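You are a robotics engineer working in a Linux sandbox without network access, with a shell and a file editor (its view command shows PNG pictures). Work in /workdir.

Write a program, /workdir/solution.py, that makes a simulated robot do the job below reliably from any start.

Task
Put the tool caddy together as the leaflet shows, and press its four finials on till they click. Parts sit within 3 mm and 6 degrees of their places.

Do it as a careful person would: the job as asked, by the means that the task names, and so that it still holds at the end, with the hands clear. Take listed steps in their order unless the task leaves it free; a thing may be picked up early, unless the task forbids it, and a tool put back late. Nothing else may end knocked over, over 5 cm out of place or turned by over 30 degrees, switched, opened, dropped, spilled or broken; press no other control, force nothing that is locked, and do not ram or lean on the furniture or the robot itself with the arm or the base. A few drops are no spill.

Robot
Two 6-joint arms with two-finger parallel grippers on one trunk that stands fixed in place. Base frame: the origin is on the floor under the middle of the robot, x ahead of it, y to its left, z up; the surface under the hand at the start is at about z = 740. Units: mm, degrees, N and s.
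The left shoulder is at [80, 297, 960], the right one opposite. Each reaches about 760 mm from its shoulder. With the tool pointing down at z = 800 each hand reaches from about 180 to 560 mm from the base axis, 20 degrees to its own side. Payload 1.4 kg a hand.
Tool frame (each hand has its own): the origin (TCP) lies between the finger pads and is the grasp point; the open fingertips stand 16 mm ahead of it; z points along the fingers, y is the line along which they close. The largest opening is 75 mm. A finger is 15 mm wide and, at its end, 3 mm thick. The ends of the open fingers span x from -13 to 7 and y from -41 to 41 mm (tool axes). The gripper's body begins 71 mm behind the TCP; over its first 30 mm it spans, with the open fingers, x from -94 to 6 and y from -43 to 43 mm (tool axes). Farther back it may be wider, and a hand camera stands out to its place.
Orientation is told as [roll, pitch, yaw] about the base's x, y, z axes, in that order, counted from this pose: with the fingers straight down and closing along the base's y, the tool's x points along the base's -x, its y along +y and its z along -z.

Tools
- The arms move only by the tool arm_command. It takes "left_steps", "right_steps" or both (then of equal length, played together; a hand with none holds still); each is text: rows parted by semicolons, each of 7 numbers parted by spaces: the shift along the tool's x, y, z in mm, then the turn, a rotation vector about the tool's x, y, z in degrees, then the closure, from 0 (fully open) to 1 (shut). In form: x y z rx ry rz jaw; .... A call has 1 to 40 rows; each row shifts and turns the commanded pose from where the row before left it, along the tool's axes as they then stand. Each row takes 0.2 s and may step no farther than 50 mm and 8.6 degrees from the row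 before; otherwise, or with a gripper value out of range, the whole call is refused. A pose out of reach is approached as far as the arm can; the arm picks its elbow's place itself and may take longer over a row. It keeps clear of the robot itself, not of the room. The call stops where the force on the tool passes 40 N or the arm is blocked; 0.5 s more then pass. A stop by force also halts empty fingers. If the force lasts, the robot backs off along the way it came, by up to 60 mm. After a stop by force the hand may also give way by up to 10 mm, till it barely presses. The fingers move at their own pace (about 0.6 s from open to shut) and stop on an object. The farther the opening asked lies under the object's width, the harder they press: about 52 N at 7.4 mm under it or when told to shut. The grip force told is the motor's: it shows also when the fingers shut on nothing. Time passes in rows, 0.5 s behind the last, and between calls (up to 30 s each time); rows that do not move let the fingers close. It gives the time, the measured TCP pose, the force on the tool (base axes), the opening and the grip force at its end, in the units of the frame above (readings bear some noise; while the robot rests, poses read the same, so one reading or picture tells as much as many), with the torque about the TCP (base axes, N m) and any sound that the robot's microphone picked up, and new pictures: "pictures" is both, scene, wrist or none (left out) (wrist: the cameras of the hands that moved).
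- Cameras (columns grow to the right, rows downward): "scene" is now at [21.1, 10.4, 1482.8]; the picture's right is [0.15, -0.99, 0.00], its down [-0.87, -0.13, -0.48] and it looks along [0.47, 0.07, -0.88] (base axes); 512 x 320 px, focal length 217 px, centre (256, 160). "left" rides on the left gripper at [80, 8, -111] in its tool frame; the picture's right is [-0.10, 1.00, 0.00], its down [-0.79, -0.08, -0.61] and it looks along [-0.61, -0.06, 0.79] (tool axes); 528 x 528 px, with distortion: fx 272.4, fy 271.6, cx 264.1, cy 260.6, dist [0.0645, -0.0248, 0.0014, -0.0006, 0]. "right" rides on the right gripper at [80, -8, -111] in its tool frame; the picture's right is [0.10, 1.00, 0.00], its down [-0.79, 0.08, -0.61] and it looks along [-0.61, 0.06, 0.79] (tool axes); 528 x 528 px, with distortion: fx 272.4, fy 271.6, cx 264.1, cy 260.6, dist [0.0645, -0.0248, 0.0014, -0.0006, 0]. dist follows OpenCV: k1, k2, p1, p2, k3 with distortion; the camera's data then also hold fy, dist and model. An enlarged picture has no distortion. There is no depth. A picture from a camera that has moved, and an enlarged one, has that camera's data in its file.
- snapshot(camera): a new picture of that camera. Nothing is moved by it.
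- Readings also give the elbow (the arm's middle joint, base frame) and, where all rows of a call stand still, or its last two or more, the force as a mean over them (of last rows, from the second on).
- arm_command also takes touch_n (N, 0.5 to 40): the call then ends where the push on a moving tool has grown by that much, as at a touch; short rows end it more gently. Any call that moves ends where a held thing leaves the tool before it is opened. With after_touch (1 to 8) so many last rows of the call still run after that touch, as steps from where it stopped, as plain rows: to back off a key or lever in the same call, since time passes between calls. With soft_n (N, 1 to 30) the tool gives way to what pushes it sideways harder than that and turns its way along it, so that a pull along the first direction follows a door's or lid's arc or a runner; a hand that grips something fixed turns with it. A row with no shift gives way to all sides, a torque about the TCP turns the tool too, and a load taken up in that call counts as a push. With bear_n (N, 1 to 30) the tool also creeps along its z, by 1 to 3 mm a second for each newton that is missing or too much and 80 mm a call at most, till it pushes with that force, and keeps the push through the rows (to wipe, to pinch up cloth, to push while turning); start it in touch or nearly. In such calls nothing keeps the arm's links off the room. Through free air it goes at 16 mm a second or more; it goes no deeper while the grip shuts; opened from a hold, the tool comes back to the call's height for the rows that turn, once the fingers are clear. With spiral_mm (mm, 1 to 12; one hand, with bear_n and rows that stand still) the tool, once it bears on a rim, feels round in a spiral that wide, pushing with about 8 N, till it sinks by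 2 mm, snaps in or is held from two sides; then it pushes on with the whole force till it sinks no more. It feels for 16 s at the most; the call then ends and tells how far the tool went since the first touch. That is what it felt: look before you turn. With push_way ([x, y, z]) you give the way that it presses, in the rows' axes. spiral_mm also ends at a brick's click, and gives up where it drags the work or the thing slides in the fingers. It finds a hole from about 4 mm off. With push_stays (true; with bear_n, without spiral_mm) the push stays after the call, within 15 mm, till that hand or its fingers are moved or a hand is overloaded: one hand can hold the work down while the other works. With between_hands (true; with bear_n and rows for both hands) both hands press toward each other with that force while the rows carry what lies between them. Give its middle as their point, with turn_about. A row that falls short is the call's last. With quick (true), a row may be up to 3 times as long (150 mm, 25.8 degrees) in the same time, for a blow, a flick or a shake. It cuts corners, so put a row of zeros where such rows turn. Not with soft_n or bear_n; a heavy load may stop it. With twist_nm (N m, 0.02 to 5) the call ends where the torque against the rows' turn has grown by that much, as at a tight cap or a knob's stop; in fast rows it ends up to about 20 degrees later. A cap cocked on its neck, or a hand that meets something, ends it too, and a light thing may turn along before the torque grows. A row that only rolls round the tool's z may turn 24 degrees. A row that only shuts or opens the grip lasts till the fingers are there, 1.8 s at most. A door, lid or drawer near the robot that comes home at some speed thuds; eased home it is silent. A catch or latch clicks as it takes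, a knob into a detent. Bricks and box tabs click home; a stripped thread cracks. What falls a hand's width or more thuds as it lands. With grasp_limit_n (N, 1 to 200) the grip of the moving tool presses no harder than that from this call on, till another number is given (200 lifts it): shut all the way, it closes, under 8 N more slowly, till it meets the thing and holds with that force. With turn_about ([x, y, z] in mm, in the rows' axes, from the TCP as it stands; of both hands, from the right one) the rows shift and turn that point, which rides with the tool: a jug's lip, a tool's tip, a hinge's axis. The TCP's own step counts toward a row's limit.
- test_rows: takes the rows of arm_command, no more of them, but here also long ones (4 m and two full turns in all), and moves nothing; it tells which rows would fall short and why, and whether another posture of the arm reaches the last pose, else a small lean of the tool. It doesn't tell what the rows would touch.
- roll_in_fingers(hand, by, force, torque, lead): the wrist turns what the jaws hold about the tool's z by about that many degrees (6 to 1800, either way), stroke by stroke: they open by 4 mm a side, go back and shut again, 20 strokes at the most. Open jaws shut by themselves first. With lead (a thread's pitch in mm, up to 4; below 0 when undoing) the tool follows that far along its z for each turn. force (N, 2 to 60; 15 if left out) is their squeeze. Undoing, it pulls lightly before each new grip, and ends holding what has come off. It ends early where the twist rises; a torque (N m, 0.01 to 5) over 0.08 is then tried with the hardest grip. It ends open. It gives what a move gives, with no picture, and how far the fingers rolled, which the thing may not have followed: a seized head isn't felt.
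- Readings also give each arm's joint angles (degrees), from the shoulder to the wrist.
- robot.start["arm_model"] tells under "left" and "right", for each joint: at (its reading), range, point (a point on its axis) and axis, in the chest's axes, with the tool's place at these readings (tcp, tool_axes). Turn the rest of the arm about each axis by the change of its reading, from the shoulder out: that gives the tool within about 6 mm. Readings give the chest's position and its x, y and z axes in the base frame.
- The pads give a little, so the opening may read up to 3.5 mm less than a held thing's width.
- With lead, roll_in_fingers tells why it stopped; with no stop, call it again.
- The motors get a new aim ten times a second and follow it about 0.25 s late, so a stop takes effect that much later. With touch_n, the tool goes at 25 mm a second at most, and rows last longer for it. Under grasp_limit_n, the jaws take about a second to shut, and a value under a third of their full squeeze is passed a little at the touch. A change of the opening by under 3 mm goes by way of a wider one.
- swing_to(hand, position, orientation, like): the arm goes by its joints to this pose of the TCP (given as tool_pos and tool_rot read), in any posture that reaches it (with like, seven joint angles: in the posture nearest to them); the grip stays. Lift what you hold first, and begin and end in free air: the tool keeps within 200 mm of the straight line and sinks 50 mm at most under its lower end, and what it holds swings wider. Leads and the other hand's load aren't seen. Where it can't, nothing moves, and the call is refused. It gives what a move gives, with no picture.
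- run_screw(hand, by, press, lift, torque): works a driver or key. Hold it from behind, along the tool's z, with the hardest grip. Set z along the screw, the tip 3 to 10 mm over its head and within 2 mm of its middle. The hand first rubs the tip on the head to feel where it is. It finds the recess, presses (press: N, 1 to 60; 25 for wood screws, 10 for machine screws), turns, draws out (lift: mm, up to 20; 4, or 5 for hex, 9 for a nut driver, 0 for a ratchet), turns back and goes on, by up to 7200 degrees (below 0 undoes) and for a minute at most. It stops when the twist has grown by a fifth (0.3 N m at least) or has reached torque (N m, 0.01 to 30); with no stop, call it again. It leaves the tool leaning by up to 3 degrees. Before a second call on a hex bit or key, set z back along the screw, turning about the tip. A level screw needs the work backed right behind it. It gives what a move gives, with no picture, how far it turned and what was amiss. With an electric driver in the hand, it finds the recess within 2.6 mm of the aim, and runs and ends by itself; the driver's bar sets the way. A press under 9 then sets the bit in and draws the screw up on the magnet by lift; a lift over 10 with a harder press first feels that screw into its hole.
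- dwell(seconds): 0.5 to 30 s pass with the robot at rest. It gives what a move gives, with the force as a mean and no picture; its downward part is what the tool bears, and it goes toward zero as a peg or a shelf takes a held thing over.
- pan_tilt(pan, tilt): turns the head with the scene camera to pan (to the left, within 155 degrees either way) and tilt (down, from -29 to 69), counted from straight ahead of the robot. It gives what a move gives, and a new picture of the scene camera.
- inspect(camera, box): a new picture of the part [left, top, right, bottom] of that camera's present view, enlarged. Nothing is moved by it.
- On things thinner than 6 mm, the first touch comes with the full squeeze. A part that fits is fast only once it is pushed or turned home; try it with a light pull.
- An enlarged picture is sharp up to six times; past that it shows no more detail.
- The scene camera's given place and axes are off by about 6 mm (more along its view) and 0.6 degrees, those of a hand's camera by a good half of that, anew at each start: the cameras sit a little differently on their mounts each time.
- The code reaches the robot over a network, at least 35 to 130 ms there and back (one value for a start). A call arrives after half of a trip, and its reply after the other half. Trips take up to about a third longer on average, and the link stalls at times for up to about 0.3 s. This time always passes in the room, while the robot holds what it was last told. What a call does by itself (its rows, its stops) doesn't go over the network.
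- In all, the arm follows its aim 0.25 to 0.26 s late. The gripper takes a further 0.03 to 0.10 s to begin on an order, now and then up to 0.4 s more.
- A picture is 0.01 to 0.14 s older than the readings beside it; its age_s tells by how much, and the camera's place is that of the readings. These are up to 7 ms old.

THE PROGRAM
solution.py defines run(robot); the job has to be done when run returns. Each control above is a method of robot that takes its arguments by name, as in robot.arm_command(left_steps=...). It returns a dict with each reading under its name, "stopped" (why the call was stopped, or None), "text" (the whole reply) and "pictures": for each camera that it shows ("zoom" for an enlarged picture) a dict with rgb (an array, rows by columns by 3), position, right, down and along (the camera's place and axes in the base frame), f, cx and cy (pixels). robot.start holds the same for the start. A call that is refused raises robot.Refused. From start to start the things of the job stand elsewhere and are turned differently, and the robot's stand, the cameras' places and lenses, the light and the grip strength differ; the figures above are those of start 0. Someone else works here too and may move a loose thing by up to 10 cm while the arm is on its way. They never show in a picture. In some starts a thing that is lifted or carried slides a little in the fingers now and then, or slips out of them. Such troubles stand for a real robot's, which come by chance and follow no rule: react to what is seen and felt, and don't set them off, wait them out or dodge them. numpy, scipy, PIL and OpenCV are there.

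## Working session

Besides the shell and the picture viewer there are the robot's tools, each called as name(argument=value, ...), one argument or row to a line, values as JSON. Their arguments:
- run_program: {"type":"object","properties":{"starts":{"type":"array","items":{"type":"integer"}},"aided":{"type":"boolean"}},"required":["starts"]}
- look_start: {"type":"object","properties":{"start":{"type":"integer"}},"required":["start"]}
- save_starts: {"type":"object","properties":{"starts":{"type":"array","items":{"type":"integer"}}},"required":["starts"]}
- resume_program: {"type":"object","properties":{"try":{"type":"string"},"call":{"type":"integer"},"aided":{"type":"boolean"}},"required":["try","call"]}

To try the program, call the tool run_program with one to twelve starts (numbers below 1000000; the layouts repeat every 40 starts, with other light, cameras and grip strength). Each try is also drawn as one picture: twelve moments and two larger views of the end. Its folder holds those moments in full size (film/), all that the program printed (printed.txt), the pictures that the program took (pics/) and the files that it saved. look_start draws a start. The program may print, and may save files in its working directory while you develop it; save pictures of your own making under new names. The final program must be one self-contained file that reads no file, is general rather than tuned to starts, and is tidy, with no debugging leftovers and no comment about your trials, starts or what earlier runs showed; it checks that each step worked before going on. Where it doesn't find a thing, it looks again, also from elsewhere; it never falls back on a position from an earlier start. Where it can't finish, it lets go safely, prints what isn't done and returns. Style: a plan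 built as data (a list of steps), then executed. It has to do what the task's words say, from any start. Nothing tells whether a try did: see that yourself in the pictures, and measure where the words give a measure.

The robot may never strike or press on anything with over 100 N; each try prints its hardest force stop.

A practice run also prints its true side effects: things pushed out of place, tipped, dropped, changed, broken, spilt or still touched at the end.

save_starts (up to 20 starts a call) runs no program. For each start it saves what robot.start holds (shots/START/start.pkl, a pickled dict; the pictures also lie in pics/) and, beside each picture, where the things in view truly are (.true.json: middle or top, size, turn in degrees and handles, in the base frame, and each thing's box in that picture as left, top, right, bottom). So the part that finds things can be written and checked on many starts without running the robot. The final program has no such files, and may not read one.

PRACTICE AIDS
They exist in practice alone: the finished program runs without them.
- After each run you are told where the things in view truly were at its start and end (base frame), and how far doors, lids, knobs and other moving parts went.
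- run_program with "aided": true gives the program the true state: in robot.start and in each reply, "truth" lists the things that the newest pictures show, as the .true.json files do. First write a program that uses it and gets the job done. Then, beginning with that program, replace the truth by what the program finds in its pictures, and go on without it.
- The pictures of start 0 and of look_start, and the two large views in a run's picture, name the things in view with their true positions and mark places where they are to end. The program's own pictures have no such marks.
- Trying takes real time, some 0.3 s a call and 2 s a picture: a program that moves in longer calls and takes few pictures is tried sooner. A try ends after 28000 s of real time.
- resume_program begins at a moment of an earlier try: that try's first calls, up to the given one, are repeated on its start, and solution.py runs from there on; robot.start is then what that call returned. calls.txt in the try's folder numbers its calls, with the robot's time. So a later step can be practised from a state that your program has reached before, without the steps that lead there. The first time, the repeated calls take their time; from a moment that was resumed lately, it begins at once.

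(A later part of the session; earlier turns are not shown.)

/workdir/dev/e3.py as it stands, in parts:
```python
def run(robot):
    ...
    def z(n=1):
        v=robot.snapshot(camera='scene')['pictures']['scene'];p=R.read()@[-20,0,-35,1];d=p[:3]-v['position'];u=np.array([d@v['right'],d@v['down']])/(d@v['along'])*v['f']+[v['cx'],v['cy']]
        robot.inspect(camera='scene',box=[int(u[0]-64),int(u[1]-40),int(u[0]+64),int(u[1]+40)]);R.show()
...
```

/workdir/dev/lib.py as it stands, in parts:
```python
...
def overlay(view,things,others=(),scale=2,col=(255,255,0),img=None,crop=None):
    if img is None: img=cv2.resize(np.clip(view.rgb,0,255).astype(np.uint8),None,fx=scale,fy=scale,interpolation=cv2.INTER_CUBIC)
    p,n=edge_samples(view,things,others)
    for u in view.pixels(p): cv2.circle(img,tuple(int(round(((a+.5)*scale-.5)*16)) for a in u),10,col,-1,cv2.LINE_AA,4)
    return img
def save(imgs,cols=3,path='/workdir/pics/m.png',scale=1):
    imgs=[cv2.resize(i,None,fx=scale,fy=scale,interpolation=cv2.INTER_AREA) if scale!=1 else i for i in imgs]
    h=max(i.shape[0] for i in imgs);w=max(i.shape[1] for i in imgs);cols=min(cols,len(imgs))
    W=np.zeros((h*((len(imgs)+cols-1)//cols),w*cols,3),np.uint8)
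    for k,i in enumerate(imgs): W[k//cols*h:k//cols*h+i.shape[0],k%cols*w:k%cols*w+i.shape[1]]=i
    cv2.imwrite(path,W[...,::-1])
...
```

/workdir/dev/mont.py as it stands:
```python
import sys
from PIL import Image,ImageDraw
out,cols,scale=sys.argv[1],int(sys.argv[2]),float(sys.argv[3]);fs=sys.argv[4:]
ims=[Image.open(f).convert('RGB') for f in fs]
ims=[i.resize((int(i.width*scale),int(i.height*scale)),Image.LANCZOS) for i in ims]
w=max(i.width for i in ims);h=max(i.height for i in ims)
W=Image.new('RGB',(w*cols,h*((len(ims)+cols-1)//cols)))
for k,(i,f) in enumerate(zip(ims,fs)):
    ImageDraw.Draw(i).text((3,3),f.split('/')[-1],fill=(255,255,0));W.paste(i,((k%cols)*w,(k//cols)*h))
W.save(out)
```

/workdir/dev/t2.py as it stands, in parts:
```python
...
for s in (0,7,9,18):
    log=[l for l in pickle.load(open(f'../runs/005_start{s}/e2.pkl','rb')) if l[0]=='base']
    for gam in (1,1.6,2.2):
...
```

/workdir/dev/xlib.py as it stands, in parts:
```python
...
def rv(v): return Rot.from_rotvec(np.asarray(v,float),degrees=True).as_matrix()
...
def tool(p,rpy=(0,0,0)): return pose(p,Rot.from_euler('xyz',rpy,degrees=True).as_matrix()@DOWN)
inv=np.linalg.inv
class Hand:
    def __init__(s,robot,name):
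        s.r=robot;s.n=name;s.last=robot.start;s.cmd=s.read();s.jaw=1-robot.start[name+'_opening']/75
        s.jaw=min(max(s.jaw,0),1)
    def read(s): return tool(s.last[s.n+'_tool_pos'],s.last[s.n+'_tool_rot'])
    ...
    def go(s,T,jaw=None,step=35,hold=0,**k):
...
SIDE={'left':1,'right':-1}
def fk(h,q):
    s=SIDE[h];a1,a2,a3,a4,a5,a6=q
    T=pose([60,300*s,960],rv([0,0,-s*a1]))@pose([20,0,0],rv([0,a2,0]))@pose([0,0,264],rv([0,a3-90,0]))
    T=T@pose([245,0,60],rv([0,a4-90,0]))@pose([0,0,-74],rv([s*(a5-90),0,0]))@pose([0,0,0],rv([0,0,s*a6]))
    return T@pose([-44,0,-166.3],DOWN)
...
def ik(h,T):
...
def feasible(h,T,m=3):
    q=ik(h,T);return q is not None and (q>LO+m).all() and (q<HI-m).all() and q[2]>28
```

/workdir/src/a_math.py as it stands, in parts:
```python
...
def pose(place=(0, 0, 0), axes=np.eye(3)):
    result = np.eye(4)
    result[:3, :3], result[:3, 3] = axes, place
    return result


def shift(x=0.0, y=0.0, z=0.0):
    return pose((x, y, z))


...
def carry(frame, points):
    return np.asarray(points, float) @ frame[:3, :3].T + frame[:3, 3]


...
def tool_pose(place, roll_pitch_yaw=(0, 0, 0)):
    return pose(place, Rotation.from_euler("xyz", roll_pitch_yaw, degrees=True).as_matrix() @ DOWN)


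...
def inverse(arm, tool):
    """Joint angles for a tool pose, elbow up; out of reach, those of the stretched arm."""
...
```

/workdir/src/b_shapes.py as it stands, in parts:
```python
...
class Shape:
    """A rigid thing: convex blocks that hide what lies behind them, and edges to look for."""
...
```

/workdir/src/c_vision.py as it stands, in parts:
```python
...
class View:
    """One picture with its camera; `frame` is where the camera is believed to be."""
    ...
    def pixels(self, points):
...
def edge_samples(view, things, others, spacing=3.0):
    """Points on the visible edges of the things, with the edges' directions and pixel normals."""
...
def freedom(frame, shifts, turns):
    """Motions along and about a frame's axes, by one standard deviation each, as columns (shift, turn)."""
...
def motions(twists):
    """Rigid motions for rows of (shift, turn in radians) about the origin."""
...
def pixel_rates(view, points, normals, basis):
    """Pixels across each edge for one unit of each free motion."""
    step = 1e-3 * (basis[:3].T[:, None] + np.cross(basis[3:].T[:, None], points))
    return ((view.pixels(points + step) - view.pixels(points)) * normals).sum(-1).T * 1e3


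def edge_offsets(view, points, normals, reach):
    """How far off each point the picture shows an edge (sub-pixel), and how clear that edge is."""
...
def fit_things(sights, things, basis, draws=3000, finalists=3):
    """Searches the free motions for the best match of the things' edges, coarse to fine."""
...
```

View /workdir/pics/m.png

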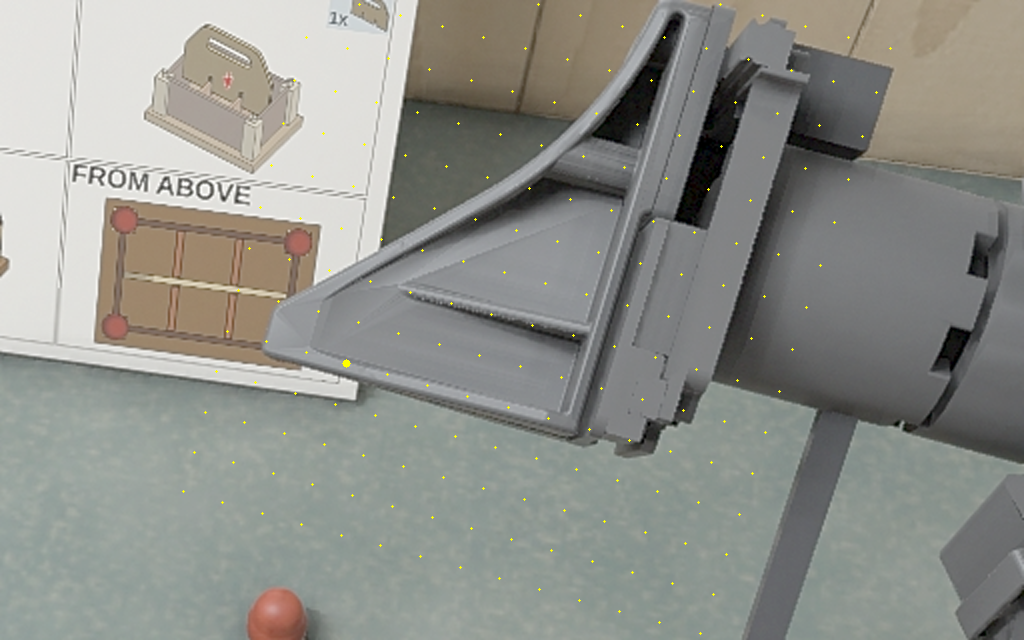

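```bash
cd /workdir/dev; cat > t.py <<'E'
from lib import *
M=pickle.load(open('mount.pkl','rb'))
M['left']=pose([80,8,-111],M['left'][:3,:3]);M['right']=pose([80,-8,-111],M['right'][:3,:3])
P0=dict(t0=1.8,z0=15.5,t1=6,z1=-9,t2=22,z2=-42,xb0=-4,zb0=16,xb1=-14,zb1=0,xb2=-45,zb2=-48,yb2=1.5,x1=6,x2=6)
def mk(w,t0,z0,t1,z1,t2,z2,xb0,zb0,xb1,zb1,xb2,zb2,yb2,x1,x2):
    E=[];B=[]
    for s in (1,-1):
        f=lambda x,t,z:(x,s*(w/2+t),z)
        E+=[(f(6,t0,z0),f(x1,t1,z1)),(f(x1,t1,z1),f(x2,t2,z2)),(f(6,-.3,z0+.4),f(6,t0+.3,z0+.4))]
        if w>60: E+=[(f(xb0,0,zb0),f(xb1,0,zb1)),(f(xb1,0,zb1),f(xb2,yb2,zb2))]
    return Shape([box(500,501,500,501,500,501)],E)
groups=[]
for s in (0,7,9,18):
    log=[l for l in pickle.load(open(f'../runs/005_start{s}/e2.pkl','rb')) if l[0]=='finger']
    for h in SIDE: groups.append((s,h,[(View(l[4]),l[3][h+'_opening']) for l in log if l[1]==h]))
for s in range(20):
    S=pickle.load(open(f'../shots/{s}/start.pkl','rb'))
    for h in SIDE: groups.append((s,h,[(View(S['pictures'][h]),75)]))
for s,h,vs in groups:
    for v,w in vs: v.frame=M[h]
basis=freedom(shift(0,0,0),(3.5,3,4),(0,0,0));basis=np.c_[basis,freedom(M['left'],(0,0,0),(.3,.3,.3))]
names=list(P0);p=np.array(list(P0.values()),float)
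am=[]
for s,h,vs in groups:
    v,w=vs[0];f=fit_things([(v,[])],[(mk(w,*p),np.eye(4))],basis,draws=1000);v._strength={};am.append(f.amounts)
for reach in (8,6,4,3,3,2,2,2):
    H=np.eye(len(p))*.05;g=np.zeros(len(p));st=[];sc=[]
    for i,(s,h,vs) in enumerate(groups):
        P=motions((basis@am[i])[None])[0];A=[];Bm=[];o=[];ww=[]
        for v,w in vs:
            sh=mk(w,*p);dE=[(mk(w,*(p+np.eye(len(p))[k]*.01)).edges-sh.edges)/.01 for k in range(len(p))]
            pts,n=edge_samples(v,[(sh,P)],[],2)
            loc=carry(inv(P),pts);a=sh.edges[:,0];d=sh.edges[:,1]-a
            t=np.clip(((loc[:,None]-a)*d).sum(2)/(d*d).sum(1),0,1);e=norm(a+t[...,None]*d-loc[:,None],axis=2).argmin(1);t=t[np.arange(len(e)),e][:,None]
            off,cl=edge_offsets(v,pts,n,reach)
            A.append(np.array([((v.pixels(pts+.01*((D[e,0]*(1-t)+D[e,1]*t)@P[:3,:3].T))-v.pixels(pts))*n).sum(1)*100 for D in dE]).T)
            Bm.append(pixel_rates(v,pts,n,basis));o.append(off);ww.append(cl/(1+(off/(reach/2.5))**2)**2)
        A,Bm,o,w=map(np.concatenate,(A,Bm,o,ww));sc.append(np.mean(np.abs(o)<.7))
        HB=Bm.T@(Bm*w[:,None])+np.eye(6);HAB=A.T@(Bm*w[:,None]);gb=Bm.T@(w*o)-am[i]
        H+=A.T@(A*w[:,None])-HAB@np.linalg.solve(HB,HAB.T);g+=A.T@(w*o)-HAB@np.linalg.solve(HB,gb);st.append((HB,HAB,gb))
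    dp=np.linalg.solve(H,g);p=p+dp
    for i,(HB,HAB,gb) in enumerate(st): am[i]=am[i]+np.linalg.solve(HB,gb-HAB.T@dp)
print(dict(zip(names,p.round(2).tolist())),np.round(sc,2))
D=np.array([motions((basis@a)[None])[0][:3,3] for a in am]);print('mean',D[8:].mean(0),'sd',D[8:].std(0),np.array(am)[:,3:].std(0))
for k,s in enumerate((0,7,9,18)):
    for j in (0,1): print(s,D[2*k+j],D[8+2*s+j],'in cam',-D[2*k+j]@M[list(SIDE)[j]][:3,:3])
save([overlay(groups[i][2][j][0],[(mk(groups[i][2][j][1],*p),motions((basis@am[i])[None])[0])],scale=1) for i,j in ((0,0),(1,1),(9,0))])
E
python3 t.py
```

```text
{'t0': 1.53, 'z0': 18.36, 't1': 6.56, 'z1': -5.21, 't2': 29.22, 'z2': -37.3, 'xb0': -4.13, 'zb0': 15.74, 'xb1': -17.57, 'zb1': 1.5, 'xb2': -62.38, 'zb2': -34.75, 'yb2': 4.81, 'x1': 4.16, 'x2': -3.86} [0.55 0.56 0.57 0.6  0.56 0.6  0.59 0.61 0.91 0.87 0.85 0.85 0.85 0.84 0.8  0.84 0.74 0.88 0.86 0.88 0.9  0.82 0.83 0.86 0.77 0.87 0.86 0.84 0.88 0.85 0.85 0.83 0.77
 0.87 0.79 0.86 0.89 0.87 0.83 0.85 0.85 0.88 0.85 0.86 0.84 0.88 0.86 0.85]
mean [-0.08  0.72 -0.36] sd [2.52 2.61 3.13] [0.95 0.84 1.57]
0 [ 2.14  2.38 -2.52] [ 1.57  2.61 -4.37] in cam [-2.16  0.32  3.44]
0 [-2.1   4.14  3.04] [-2.68  4.19  1.57] in cam [-3.91 -0.11 -3.93]
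7 [-0.73  2.29  2.48] [-1.5   2.35  1.31] in cam [-2.35  1.12 -2.27]
7 [2.31 3.98 2.93] [1.79 3.78 1.41] in cam [-4.18  3.3  -1.15]
9 [-2.6   1.93  5.42] [-3.34  2.05  3.82] in cam [-2.18  1.42 -5.76]
9 [-2.39 -0.54 -1.15] [-3.11 -0.47 -2.56] in cam [ 0.77 -2.54 -0.51]
18 [-1.34  1.08  6.58] [-1.8   1.06  5.47] in cam [-1.2   3.06 -5.96]
18 [ 5.34 -0.16 -1.52] [ 4.66 -0.15 -2.57] in cam [-0.36  3.28  4.47]
```

View /workdir/pics/m.png

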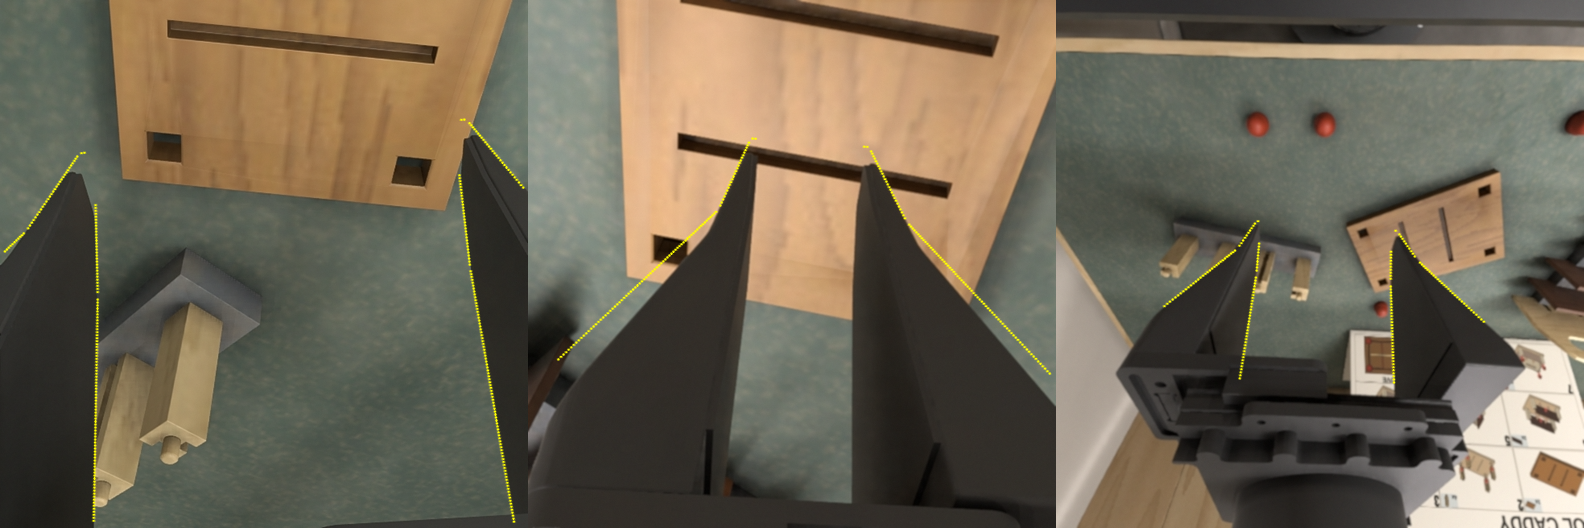

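```bash
cd /workdir/dev; python3 - <<'E'
s=open('t.py').read()
s=s.replace("P0=dict(t0=1.8,z0=15.5,t1=6,z1=-9,t2=22,z2=-42,xb0=-4,zb0=16,xb1=-14,zb1=0,xb2=-45,zb2=-48,yb2=1.5,x1=6,x2=6)","P0=dict(t0=1.8,z0=7,t1=6,z1=-18,t2=22,z2=-48,xb0=-2,zb0=9,xb1=-14,zb1=-3,xb2=-55,zb2=-40,yb2=4,x1=8.5,x2=8.5,x0=8.5)")
s=s.replace("yb2,x1,x2):","yb2,x1,x2,x0):").replace("(f(6,t0,z0),f(x1,t1,z1))","(f(x0,t0,z0),f(x1,t1,z1))").replace("(f(6,-.3,z0+.4),f(6,t0+.3,z0+.4))","(f(x0,-.3,z0+.4),f(x0,t0+.3,z0+.4))")
s=s.replace("for reach in (8,6,4,3,3,2,2,2):","for reach in (12,10,8,6,4,3,3,2,2,2,2,2):")
open('t.py','w').write(s)
E
python3 t.py
```

```text
{'t0': 2.95, 'z0': 14.78, 't1': 7.84, 'z1': -13.33, 't2': 27.95, 'z2': -44.22, 'xb0': -6.74, 'zb0': 13.64, 'xb1': -18.0, 'zb1': 1.23, 'xb2': -57.22, 'zb2': -37.65, 'yb2': 3.3, 'x1': 5.48, 'x2': -0.46, 'x0': 5.23} [0.63 0.62 0.64 0.63 0.61 0.61 0.66 0.66 0.96 0.91 0.88 0.95 0.96 0.95 0.91 0.92 0.87 0.94 0.88 0.95 0.91 0.89 0.91 0.95 0.85 0.97 0.88 0.9  0.92 0.96 0.95 0.93 0.89
 0.97 0.85 0.96 0.96 0.93 0.95 0.93 0.94 0.9  0.96 0.97 0.85 0.96 0.94 0.97]
mean [ 0.08  0.72 -0.1 ] sd [2.43 2.62 3.09] [0.61 0.57 0.9 ]
0 [ 1.66  2.42 -3.95] [ 1.78  2.67 -4.07] in cam [-2.25 -0.93  4.27]
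0 [-2.52  4.11  1.8 ] [-2.48  4.2   1.92] in cam [-3.84 -1.2  -3.21]
7 [-1.18  2.36  0.89] [-1.35  2.34  1.56] in cam [-2.46 -0.21 -1.28]
7 [1.8  3.96 1.58] [1.84 3.81 1.69] in cam [-4.12  2.08 -0.39]
9 [-3.05  1.96  4.02] [-3.08  2.09  4.03] in cam [-2.25  0.21 -4.92]
9 [-2.82 -0.58 -2.27] [-2.86 -0.48 -2.18] in cam [ 0.85 -3.56  0.11]
18 [-1.81  1.09  5.37] [-1.79  1.07  5.51] in cam [-1.26  1.94 -5.28]
18 [ 4.86 -0.19 -2.87] [ 4.66 -0.14 -2.41] in cam [-0.29  2.08  5.24]
```

View /workdir/pics/m.png

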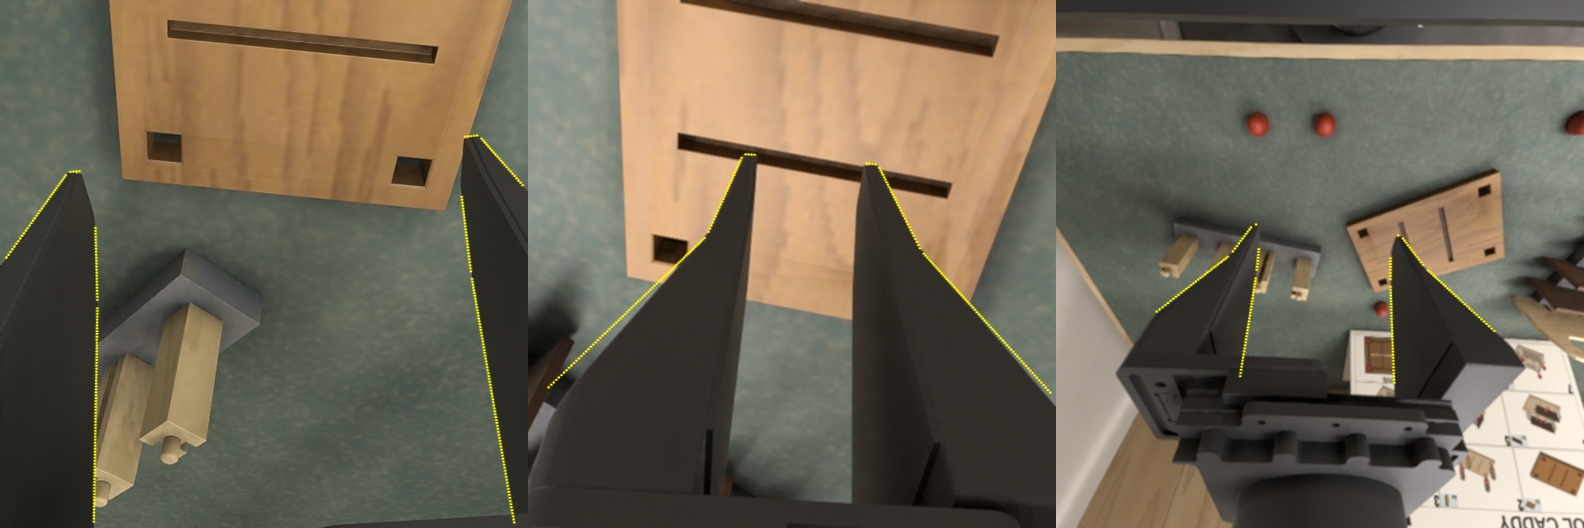

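```bash
cd /workdir; cat > dev/e4.py <<'E'
def run(robot):
    H={h:Hand(robot,h) for h in SIDE};log=[]
    tr=robot.start['truth']
    base=[t for t in tr if t['name']=='caddy base'][0];c=np.array(base['centre'])
    def rec(h,tag,pic=False,box=None):
        p=None
        if pic: p=list((robot.snapshot(camera=h.n) if box is None else robot.inspect(camera=h.n,box=box))['pictures'].values())[0]
        log.append((tag,h.n,h.cmd.copy(),{k:v for k,v in h.last.items() if k!='pictures'},p))
    def park(h): h.go(tool([230,430*SIDE[h.n],1000],[0,0,35*SIDE[h.n]]))
    for h in H.values(): park(h)
    for h in H.values():
        s=SIDE[h.n]
        h.go(tool([300,200*s,960]));T=tool([c[0]+10,c[1]-20,880],[0,0,-30*s]);h.go(T,hold=5);q0=ik(h.n,T);st=np.array([.25,.25,-.25,.5,.5,.5])
        for i,k in enumerate(list(range(0,10))+list(range(10,-10,-1))+list(range(-10,1))):
            h.go(fk(h.n,q0+k*st),hold=1);rec(h,'stair',i%2==0 and s==1)
        for k in (10,-10,0):
            h.go(fk(h.n,q0+k*st));rec(h,'step')
            for i in range(6): h.last=robot.dwell(seconds=.5 if i<4 else 3);rec(h,'step')
        h.go(tool([300,200*s,960]));park(h)
    L,R=H['left'],H['right']
    d=[t for t in tr if t['name']=='handle board'][0];Fr=pose([*d['centre'][:2],0],rv([0,0,d['yaw']+90]))
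    for p,o,box in [((-200,0,920),(0,0,0),None),((-270,0,880),(0,-15,0),None),((-130,-20,930),(0,-10,0),None),((-60,-90,920),(0,0,70),None),((-140,-60,920),(0,0,80),None)]:
        T=Fr@tool(p,o)
        if feasible('left',T): L.go(T,hold=4);rec(L,'rack',True);rec(L,'rack',True,[132,60,396,324])
    park(L)
    d=[t for t in tr if t['name']=='grooved post'][0];Fr=pose([*d['centre'][:2],0],rv([0,0,d['yaw']+90]))
    R.go(tool([330,-200,950]))
    for p,o in [((0,-30,885),(0,0,0)),((-30,-30,880),(0,-20,0)),((0,-60,885),(0,0,50))]:
        T=Fr@tool(p,o)
        if feasible('right',T): R.go(T,hold=4);rec(R,'post',True);rec(R,'post',True,[184,120,344,280])
    pickle.dump(log,open('e4.pkl','wb'))
E
cat dev/xlib.py dev/e4.py > solution.py
```

```text
(no output)
```

run_program(
  starts=[0,5],
  aided=true,
)

```text
start 0: the program crashed; ended at 100 s after 91 calls; force stops 0; side effects: none; picture: runs/007_start0/film.png
truly, at the start (base frame, mm): caddy base middle [406.0, 79.0, 748.0], turned -66.0 degrees; grooved post middle [449.0, -109.0, 793.0], turned -102.0 degrees; grooved post middle [437.0, -165.0, 793.0], turned 168.0 degrees; grooved post middle [424.0, -222.0, 793.0], turned -12.0 degrees; grooved post middle [412.0, -279.0, 793.0], turned -102.0 degrees; cross divider middle [285.0, 377.0, 777.0], turned -101.0 degrees; short panel middle [367.0, 361.0, 781.0], turned -101.0 degrees; long panel middle [450.0, 346.0, 781.0], turned -101.0 degrees; cross divider middle [326.0, 369.0, 777.0], turned -101.0 degrees; short panel middle [409.0, 354.0, 781.0], turned -101.0 degrees; long panel middle [491.0, 338.0, 781.0], turned -101.0 degrees; handle board middle [533.0, 331.0, 807.0], turned -101.0 degrees; turned finial middle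 [561.0, 34.0, 753.0], turned -20.0 degrees; turned finial middle [245.0, 214.0, 753.0], turned -156.0 degrees; turned finial middle [251.0, -160.0, 753.0], turned 30.0 degrees; turned finial middle [249.0, -79.0, 753.0], turned -6.0 degrees
truly, at the end (base frame, mm): caddy base middle [406.0, 79.0, 748.0], turned -66.0 degrees; grooved post middle [449.0, -109.0, 793.0], turned -102.0 degrees; grooved post middle [437.0, -165.0, 793.0], turned 168.0 degrees; grooved post middle [424.0, -222.0, 793.0], turned -12.0 degrees; grooved post middle [412.0, -279.0, 793.0], turned -102.0 degrees; cross divider middle [285.0, 377.0, 777.0], turned -101.0 degrees; short panel middle [367.0, 361.0, 781.0], turned -101.0 degrees; long panel middle [450.0, 346.0, 781.0], turned -101.0 degrees; cross divider middle [326.0, 369.0, 777.0], turned -101.0 degrees; short panel middle [409.0, 354.0, 781.0], turned -101.0 degrees; long panel middle [491.0, 338.0, 781.0], turned -101.0 degrees; handle board middle [533.0, 331.0, 807.0], turned -101.0 degrees; turned finial middle [561.0, 34.0, 753.0], turned -20.0 degrees; turned finial middle [245.0, 214.0, 753.0], turned -156.0 degrees; turned finial middle [251.0, -160.0, 753.0], turned 30.0 degrees; turned finial middle [249.0, -79.0, 753.0], turned -6.0 degrees
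Traceback (most recent call last):
  File "solution.py", line 66, in run
    h.go(fk(h.n,q0+k*st),hold=1);rec(h,'stair',i%2==0 and s==1)
                ~~^~~~~
TypeError: unsupported operand type(s) for +: 'NoneType' and 'float'

start 5: the program crashed; ended at 92 s after 91 calls; force stops 0; side effects: none; picture: runs/007_start5/film.png
truly, at the start (base frame, mm): caddy base middle [331.0, 149.0, 748.0], turned -173.0 degrees; grooved post middle [378.0, -87.0, 793.0], turned -77.0 degrees; grooved post middle [391.0, -143.0, 793.0], turned -167.0 degrees; grooved post middle [404.0, -200.0, 793.0], turned 13.0 degrees; grooved post middle [417.0, -256.0, 793.0], turned -77.0 degrees; cross divider middle [274.0, 423.0, 777.0], turned -96.0 degrees; short panel middle [357.0, 414.0, 781.0], turned -96.0 degrees; long panel middle [440.0, 405.0, 781.0], turned -96.0 degrees; cross divider middle [315.0, 418.0, 777.0], turned -96.0 degrees; short panel middle [399.0, 409.0, 781.0], turned -96.0 degrees; long panel middle [482.0, 400.0, 781.0], turned -96.0 degrees; handle board middle [524.0, 395.0, 807.0], turned -96.0 degrees; turned finial middle [384.0, 23.0, 753.0], turned 40.0 degrees; turned finial middle [481.0, 27.0, 753.0], turned -132.0 degrees; turned finial middle [456.0, -319.0, 753.0], turned 180.0 degrees; turned finial middle [311.0, -7.0, 753.0], turned -134.0 degrees
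truly, at the end (base frame, mm): caddy base middle [331.0, 149.0, 748.0], turned -173.0 degrees; grooved post middle [378.0, -87.0, 793.0], turned -77.0 degrees; grooved post middle [404.0, -200.0, 793.0], turned 13.0 degrees; grooved post middle [417.0, -256.0, 793.0], turned -77.0 degrees; cross divider middle [274.0, 423.0, 777.0], turned -96.0 degrees; short panel middle [357.0, 414.0, 781.0], turned -96.0 degrees; long panel middle [440.0, 405.0, 781.0], turned -96.0 degrees; cross divider middle [315.0, 418.0, 777.0], turned -96.0 degrees; short panel middle [399.0, 409.0, 781.0], turned -96.0 degrees; long panel middle [482.0, 400.0, 781.0], turned -96.0 degrees; handle board middle [524.0, 395.0, 807.0], turned -96.0 degrees; turned finial middle [384.0, 23.0, 753.0], turned 40.0 degrees; turned finial middle [481.0, 27.0, 753.0], turned -132.0 degrees; turned finial middle [456.0, -319.0, 753.0], turned 180.0 degrees; turned finial middle [311.0, -7.0, 753.0], turned -134.0 degrees; post rack middle [398.0, -172.0, 750.0], turned -77.0 degrees
Traceback (most recent call last):
  File "solution.py", line 66, in run
    h.go(fk(h.n,q0+k*st),hold=1);rec(h,'stair',i%2==0 and s==1)
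                ~~^~~~~
TypeError: unsupported operand type(s) for +: 'NoneType' and 'float'
```

```bash
cd /workdir/dev; cat > t.py <<'E'
from lib import *
import PIL.Image,PIL.ImageDraw
for s in (0,5):
    log=pickle.load(open(f'../runs/007_start{s}/e4.pkl','rb'))
    for h in SIDE:
        L=[l for l in log if l[1]==h and l[0]=='stair']
        qc=np.array([inverse(h,l[2]) for l in L]);qr=np.array([inverse(h,tool_pose(l[3][h+'_tool_pos'],l[3][h+'_tool_rot'])) for l in L])
        e=qr-qc;up=e[7:11].mean(0);dn=e[24:31].mean(0)
        print(s,h,'band',(dn-up)/2,'bias',(dn+up)/2,'sd',e[24:31].std(0))
        if s==0 and h=='left':
            for a,b in list(zip(qc,qr))[8:26]: print('  ',a-qc[0],b-qc[0])
        if h=='left':
            L=[l for l in log if l[1]==h and l[0]=='step']
            for l in L[7:14]: print('   t',l[3]['t'],inverse(h,tool_pose(l[3][h+'_tool_pos'],l[3][h+'_tool_rot']))-inverse(h,l[2]),np.array(l[3][h+'_tool_pos'])-l[2][:3,3])
E
python3 t.py; python3 mont.py ../pics/m.png 4 0.8 $(ls ../runs/007_start5/pics/*zoom.png)
```

```text
Traceback (most recent call last):
  File "/workdir/dev/t.py", line 4, in <module>
    log=pickle.load(open(f'../runs/007_start{s}/e4.pkl','rb'))
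                    ~~~~^^^^^^^^^^^^^^^^^^^^^^^^^^^^^^^^^^^^^
FileNotFoundError: [Errno 2] No such file or directory: '../runs/007_start0/e4.pkl'
ls: cannot access '../runs/007_start5/pics/*zoom.png': No such file or directory
Traceback (most recent call last):
  File "/workdir/dev/mont.py", line 6, in <module>
    w=max(i.width for i in ims);h=max(i.height for i in ims)
ValueError: max() iterable argument is empty
```

View /workdir/pics/m.png

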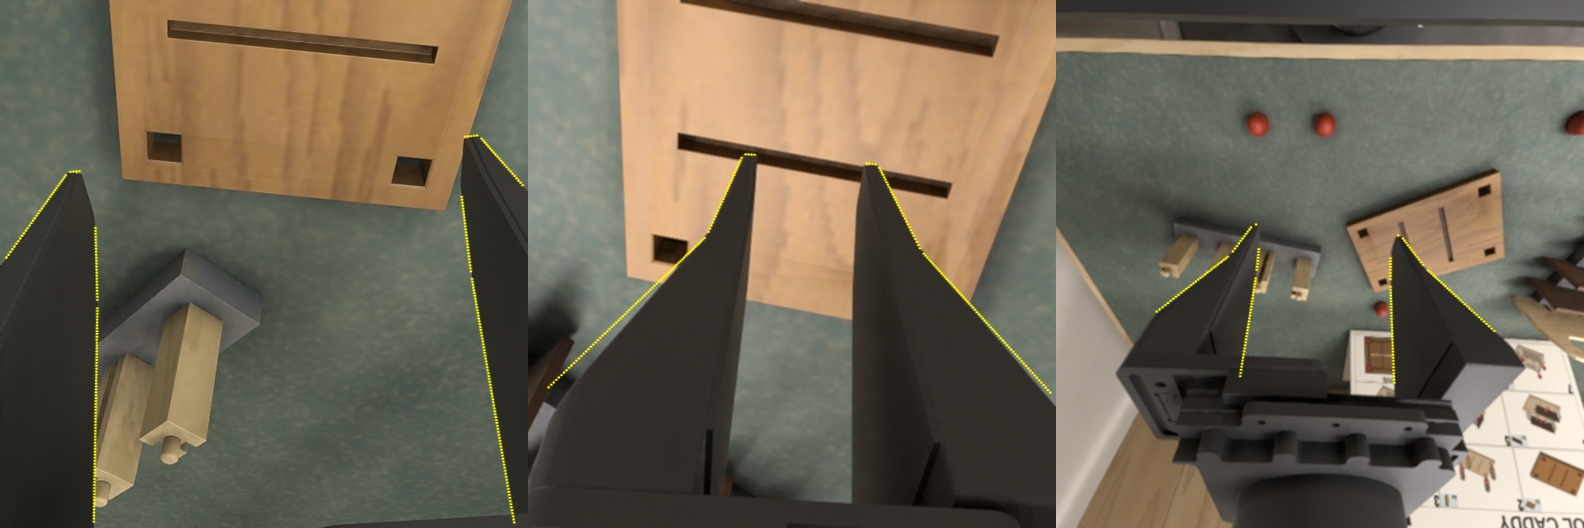

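```bash
cd /workdir; sed -i 's/T=tool(\[c\[0\]+10,c\[1\]-20,880\],\[0,0,-30\*s\])/T=tool([c[0]+10,c[1]-20,880] if s==1 else [330,-60,900],[0,0,-30*s])/' dev/e4.py; cat dev/xlib.py dev/e4.py > solution.py
```

```text
(no output)
```

run_program(
  starts=[0,5],
  aided=true,
)

```text
start 0: the program ran to its end; ended at 210 s after 181 calls; force stops 0; side effects: none; picture: runs/008_start0/film.png
truly, at the start (base frame, mm): caddy base middle [406.0, 79.0, 748.0], turned -66.0 degrees; grooved post middle [449.0, -109.0, 793.0], turned -102.0 degrees; grooved post middle [437.0, -165.0, 793.0], turned 168.0 degrees; grooved post middle [424.0, -222.0, 793.0], turned -12.0 degrees; grooved post middle [412.0, -279.0, 793.0], turned -102.0 degrees; cross divider middle [285.0, 377.0, 777.0], turned -101.0 degrees; short panel middle [367.0, 361.0, 781.0], turned -101.0 degrees; long panel middle [450.0, 346.0, 781.0], turned -101.0 degrees; cross divider middle [326.0, 369.0, 777.0], turned -101.0 degrees; short panel middle [409.0, 354.0, 781.0], turned -101.0 degrees; long panel middle [491.0, 338.0, 781.0], turned -101.0 degrees; handle board middle [533.0, 331.0, 807.0], turned -101.0 degrees; turned finial middle [561.0, 34.0, 753.0], turned -20.0 degrees; turned finial middle [245.0, 214.0, 753.0], turned -156.0 degrees; turned finial middle [251.0, -160.0, 753.0], turned 30.0 degrees; turned finial middle [249.0, -79.0, 753.0], turned -6.0 degrees
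truly, at the end (base frame, mm): caddy base middle [406.0, 79.0, 748.0], turned -66.0 degrees; grooved post middle [449.0, -109.0, 793.0], turned -102.0 degrees; grooved post middle [437.0, -165.0, 793.0], turned 168.0 degrees; grooved post middle [424.0, -222.0, 793.0], turned -12.0 degrees; grooved post middle [412.0, -279.0, 793.0], turned -102.0 degrees; cross divider middle [285.0, 377.0, 777.0], turned -101.0 degrees; short panel middle [367.0, 361.0, 781.0], turned -101.0 degrees; long panel middle [450.0, 346.0, 781.0], turned -101.0 degrees; cross divider middle [326.0, 369.0, 777.0], turned -101.0 degrees; short panel middle [409.0, 354.0, 781.0], turned -101.0 degrees; long panel middle [491.0, 338.0, 781.0], turned -101.0 degrees; handle board middle [533.0, 331.0, 807.0], turned -101.0 degrees; turned finial middle [561.0, 34.0, 753.0], turned -20.0 degrees; turned finial middle [245.0, 214.0, 753.0], turned -156.0 degrees; turned finial middle [251.0, -160.0, 753.0], turned 30.0 degrees; turned finial middle [249.0, -79.0, 753.0], turned -6.0 degrees

start 5: the program ran to its end; ended at 195 s after 181 calls; force stops 0; side effects: none; picture: runs/008_start5/film.png
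truly, at the start (base frame, mm): caddy base middle [331.0, 149.0, 748.0], turned -173.0 degrees; grooved post middle [378.0, -87.0, 793.0], turned -77.0 degrees; grooved post middle [391.0, -143.0, 793.0], turned -167.0 degrees; grooved post middle [404.0, -200.0, 793.0], turned 13.0 degrees; grooved post middle [417.0, -256.0, 793.0], turned -77.0 degrees; cross divider middle [274.0, 423.0, 777.0], turned -96.0 degrees; short panel middle [357.0, 414.0, 781.0], turned -96.0 degrees; long panel middle [440.0, 405.0, 781.0], turned -96.0 degrees; cross divider middle [315.0, 418.0, 777.0], turned -96.0 degrees; short panel middle [399.0, 409.0, 781.0], turned -96.0 degrees; long panel middle [482.0, 400.0, 781.0], turned -96.0 degrees; handle board middle [524.0, 395.0, 807.0], turned -96.0 degrees; turned finial middle [384.0, 23.0, 753.0], turned 40.0 degrees; turned finial middle [481.0, 27.0, 753.0], turned -132.0 degrees; turned finial middle [456.0, -319.0, 753.0], turned 180.0 degrees; turned finial middle [311.0, -7.0, 753.0], turned -134.0 degrees
truly, at the end (base frame, mm): caddy base middle [331.0, 149.0, 748.0], turned -173.0 degrees; grooved post middle [378.0, -87.0, 793.0], turned -77.0 degrees; grooved post middle [391.0, -143.0, 793.0], turned -167.0 degrees; grooved post middle [404.0, -200.0, 793.0], turned 13.0 degrees; grooved post middle [417.0, -256.0, 793.0], turned -77.0 degrees; cross divider middle [274.0, 423.0, 777.0], turned -96.0 degrees; short panel middle [357.0, 414.0, 781.0], turned -96.0 degrees; long panel middle [440.0, 405.0, 781.0], turned -96.0 degrees; cross divider middle [315.0, 418.0, 777.0], turned -96.0 degrees; short panel middle [399.0, 409.0, 781.0], turned -96.0 degrees; long panel middle [482.0, 400.0, 781.0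], turned -96.0 degrees; handle board middle [524.0, 395.0, 807.0], turned -96.0 degrees; turned finial middle [384.0, 23.0, 753.0], turned 40.0 degrees; turned finial middle [481.0, 27.0, 753.0], turned -132.0 degrees; turned finial middle [456.0, -319.0, 753.0], turned 180.0 degrees; turned finial middle [311.0, -7.0, 753.0], turned -134.0 degrees
```

```bash
cd /workdir/dev; sed -i 's/007_/008_/' t.py; python3 t.py; python3 mont.py ../pics/m.png 4 0.8 $(ls ../runs/008_start5/pics/*zoom.png)
```

```text
0 left band [ 0.56  1.77 -1.1   0.66  0.83  0.92] bias [-0.    0.29  0.01  0.1  -0.11 -0.01] sd [0.07 0.13 0.27 0.19 0.12 0.15]
   [ 2.  2. -2.  4.  4.  4.] [ 1.48  0.74 -1.04  3.6   3.13  3.08]
   [ 2.25  2.25 -2.25  4.5   4.5   4.5 ] [ 1.6   0.8  -1.21  4.06  3.37  3.5 ]
   [ 2.5  2.5 -2.5  5.   5.   5. ] [ 1.99  0.78 -1.19  4.13  4.23  4.2 ]
   [ 2.25  2.25 -2.25  4.5   4.5   4.5 ] [ 2.01  1.07 -1.54  4.38  4.2   4.22]
   [ 2.  2. -2.  4.  4.  4.] [ 2.01  0.94 -1.33  4.11  4.23  4.22]
   [ 1.75  1.75 -1.75  3.5   3.5   3.5 ] [ 1.88  1.14 -1.64  4.29  4.02  4.09]
   [ 1.5  1.5 -1.5  3.   3.   3. ] [ 1.76  1.01 -1.4   3.93  3.76  3.97]
   [ 1.25  1.25 -1.25  2.5   2.5   2.5 ] [ 1.67  1.07 -1.51  3.14  3.09  3.28]
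   [ 1.  1. -1.  2.  2.  2.] [ 1.55  1.1  -1.58  3.01  2.73  2.85]
   [ 0.75  0.75 -0.75  1.5   1.5   1.5 ] [ 1.08  0.95 -1.34  2.21  2.02  2.18]
   [ 0.5  0.5 -0.5  1.   1.   1. ] [ 1.09  0.93 -1.31  1.98  1.95  1.99]
   [ 0.25  0.25 -0.25  0.5   0.5   0.5 ] [ 0.77  0.96 -0.75  0.8   1.21  1.57]
   [ 0.  0.  0. -0.  0.  0.] [ 0.53  0.9  -0.62  0.38  0.65  1.03]
   [-0.25 -0.25  0.25 -0.5  -0.5  -0.5 ] [ 0.2   1.05 -0.88  0.55  0.25  0.5 ]
   [-0.5 -0.5  0.5 -1.  -1.  -1. ] [ 0.17  0.86 -0.56 -0.32 -0.2  -0.13]
   [-0.75 -0.75  0.75 -1.5  -1.5  -1.5 ] [-0.33  1.   -0.8  -0.44 -0.99 -0.73]
   [-1. -1.  1. -2. -2. -2.] [-0.57  0.9  -0.6  -0.97 -1.47 -1.17]
   [-1.25 -1.25  1.25 -2.5  -2.5  -2.5 ] [-0.61  0.74  0.48 -1.89 -1.67 -1.41]
   t 68.1 [ 0.17  1.72 -0.78  0.66  1.2   1.27] [-0.88  1.88 -9.46]
   t 69.2 [ 0.11  1.65 -0.33  0.21  0.67  0.81] [ -1.28   1.28 -10.86]
   t 70.3 [ 0.1   1.63 -0.32  0.22  0.67  0.8 ] [ -1.28   1.38 -10.76]
   t 71.4 [ 0.11  1.6  -0.27  0.2   0.67  0.81] [ -1.38   1.38 -10.76]
   t 72.5 [ 0.11  1.6  -0.29  0.22  0.67  0.81] [ -1.38   1.38 -10.66]
   t 76.1 [ 0.09  1.54 -0.2   0.21  0.56  0.68] [ -1.58   1.48 -10.56]
   t 79.7 [ 0.08  1.5  -0.17  0.21  0.56  0.68] [ -1.68   1.58 -10.36]
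0 right band [ 0.5   1.47 -0.97  0.79  0.77  0.64] bias [-0.02  0.28  0.18 -0.08 -0.07 -0.01] sd [0.09 0.14 0.17 0.17 0.11 0.13]
5 left band [ 0.43  1.35 -0.82  0.7   0.89  0.81] bias [0.04 0.32 0.03 0.08 0.06 0.09] sd [0.07 0.16 0.13 0.16 0.12 0.15]
   t 60.6 [ 0.32  1.8  -1.27  1.96  2.11  1.92] [-2.02  4.25 -4.57]
   t 61.7 [ 0.32  1.62 -1.03  0.8   1.02  1.01] [ 0.18  0.25 -4.97]
   t 62.7 [ 0.31  1.59 -0.99  0.79  1.02  1.01] [ 0.08  0.35 -4.97]
   t 63.8 [ 0.31  1.59 -0.99  0.79  1.02  1.01] [ 0.08  0.35 -4.97]
   t 64.8 [ 0.32  1.57 -0.96  0.78  1.02  1.02] [-0.02  0.35 -4.97]
   t 68.4 [ 0.3   1.52 -0.88  0.75  1.02  1.  ] [-0.22  0.55 -4.97]
   t 71.9 [ 0.3   1.48 -0.85  0.76  1.02  1.  ] [-0.32  0.65 -4.87]
5 right band [ 0.4   1.53 -0.99  0.82  0.69  0.79] bias [-0.05  0.2   0.04 -0.04 -0.05  0.03] sd [0.07 0.14 0.15 0.18 0.11 0.13]
```

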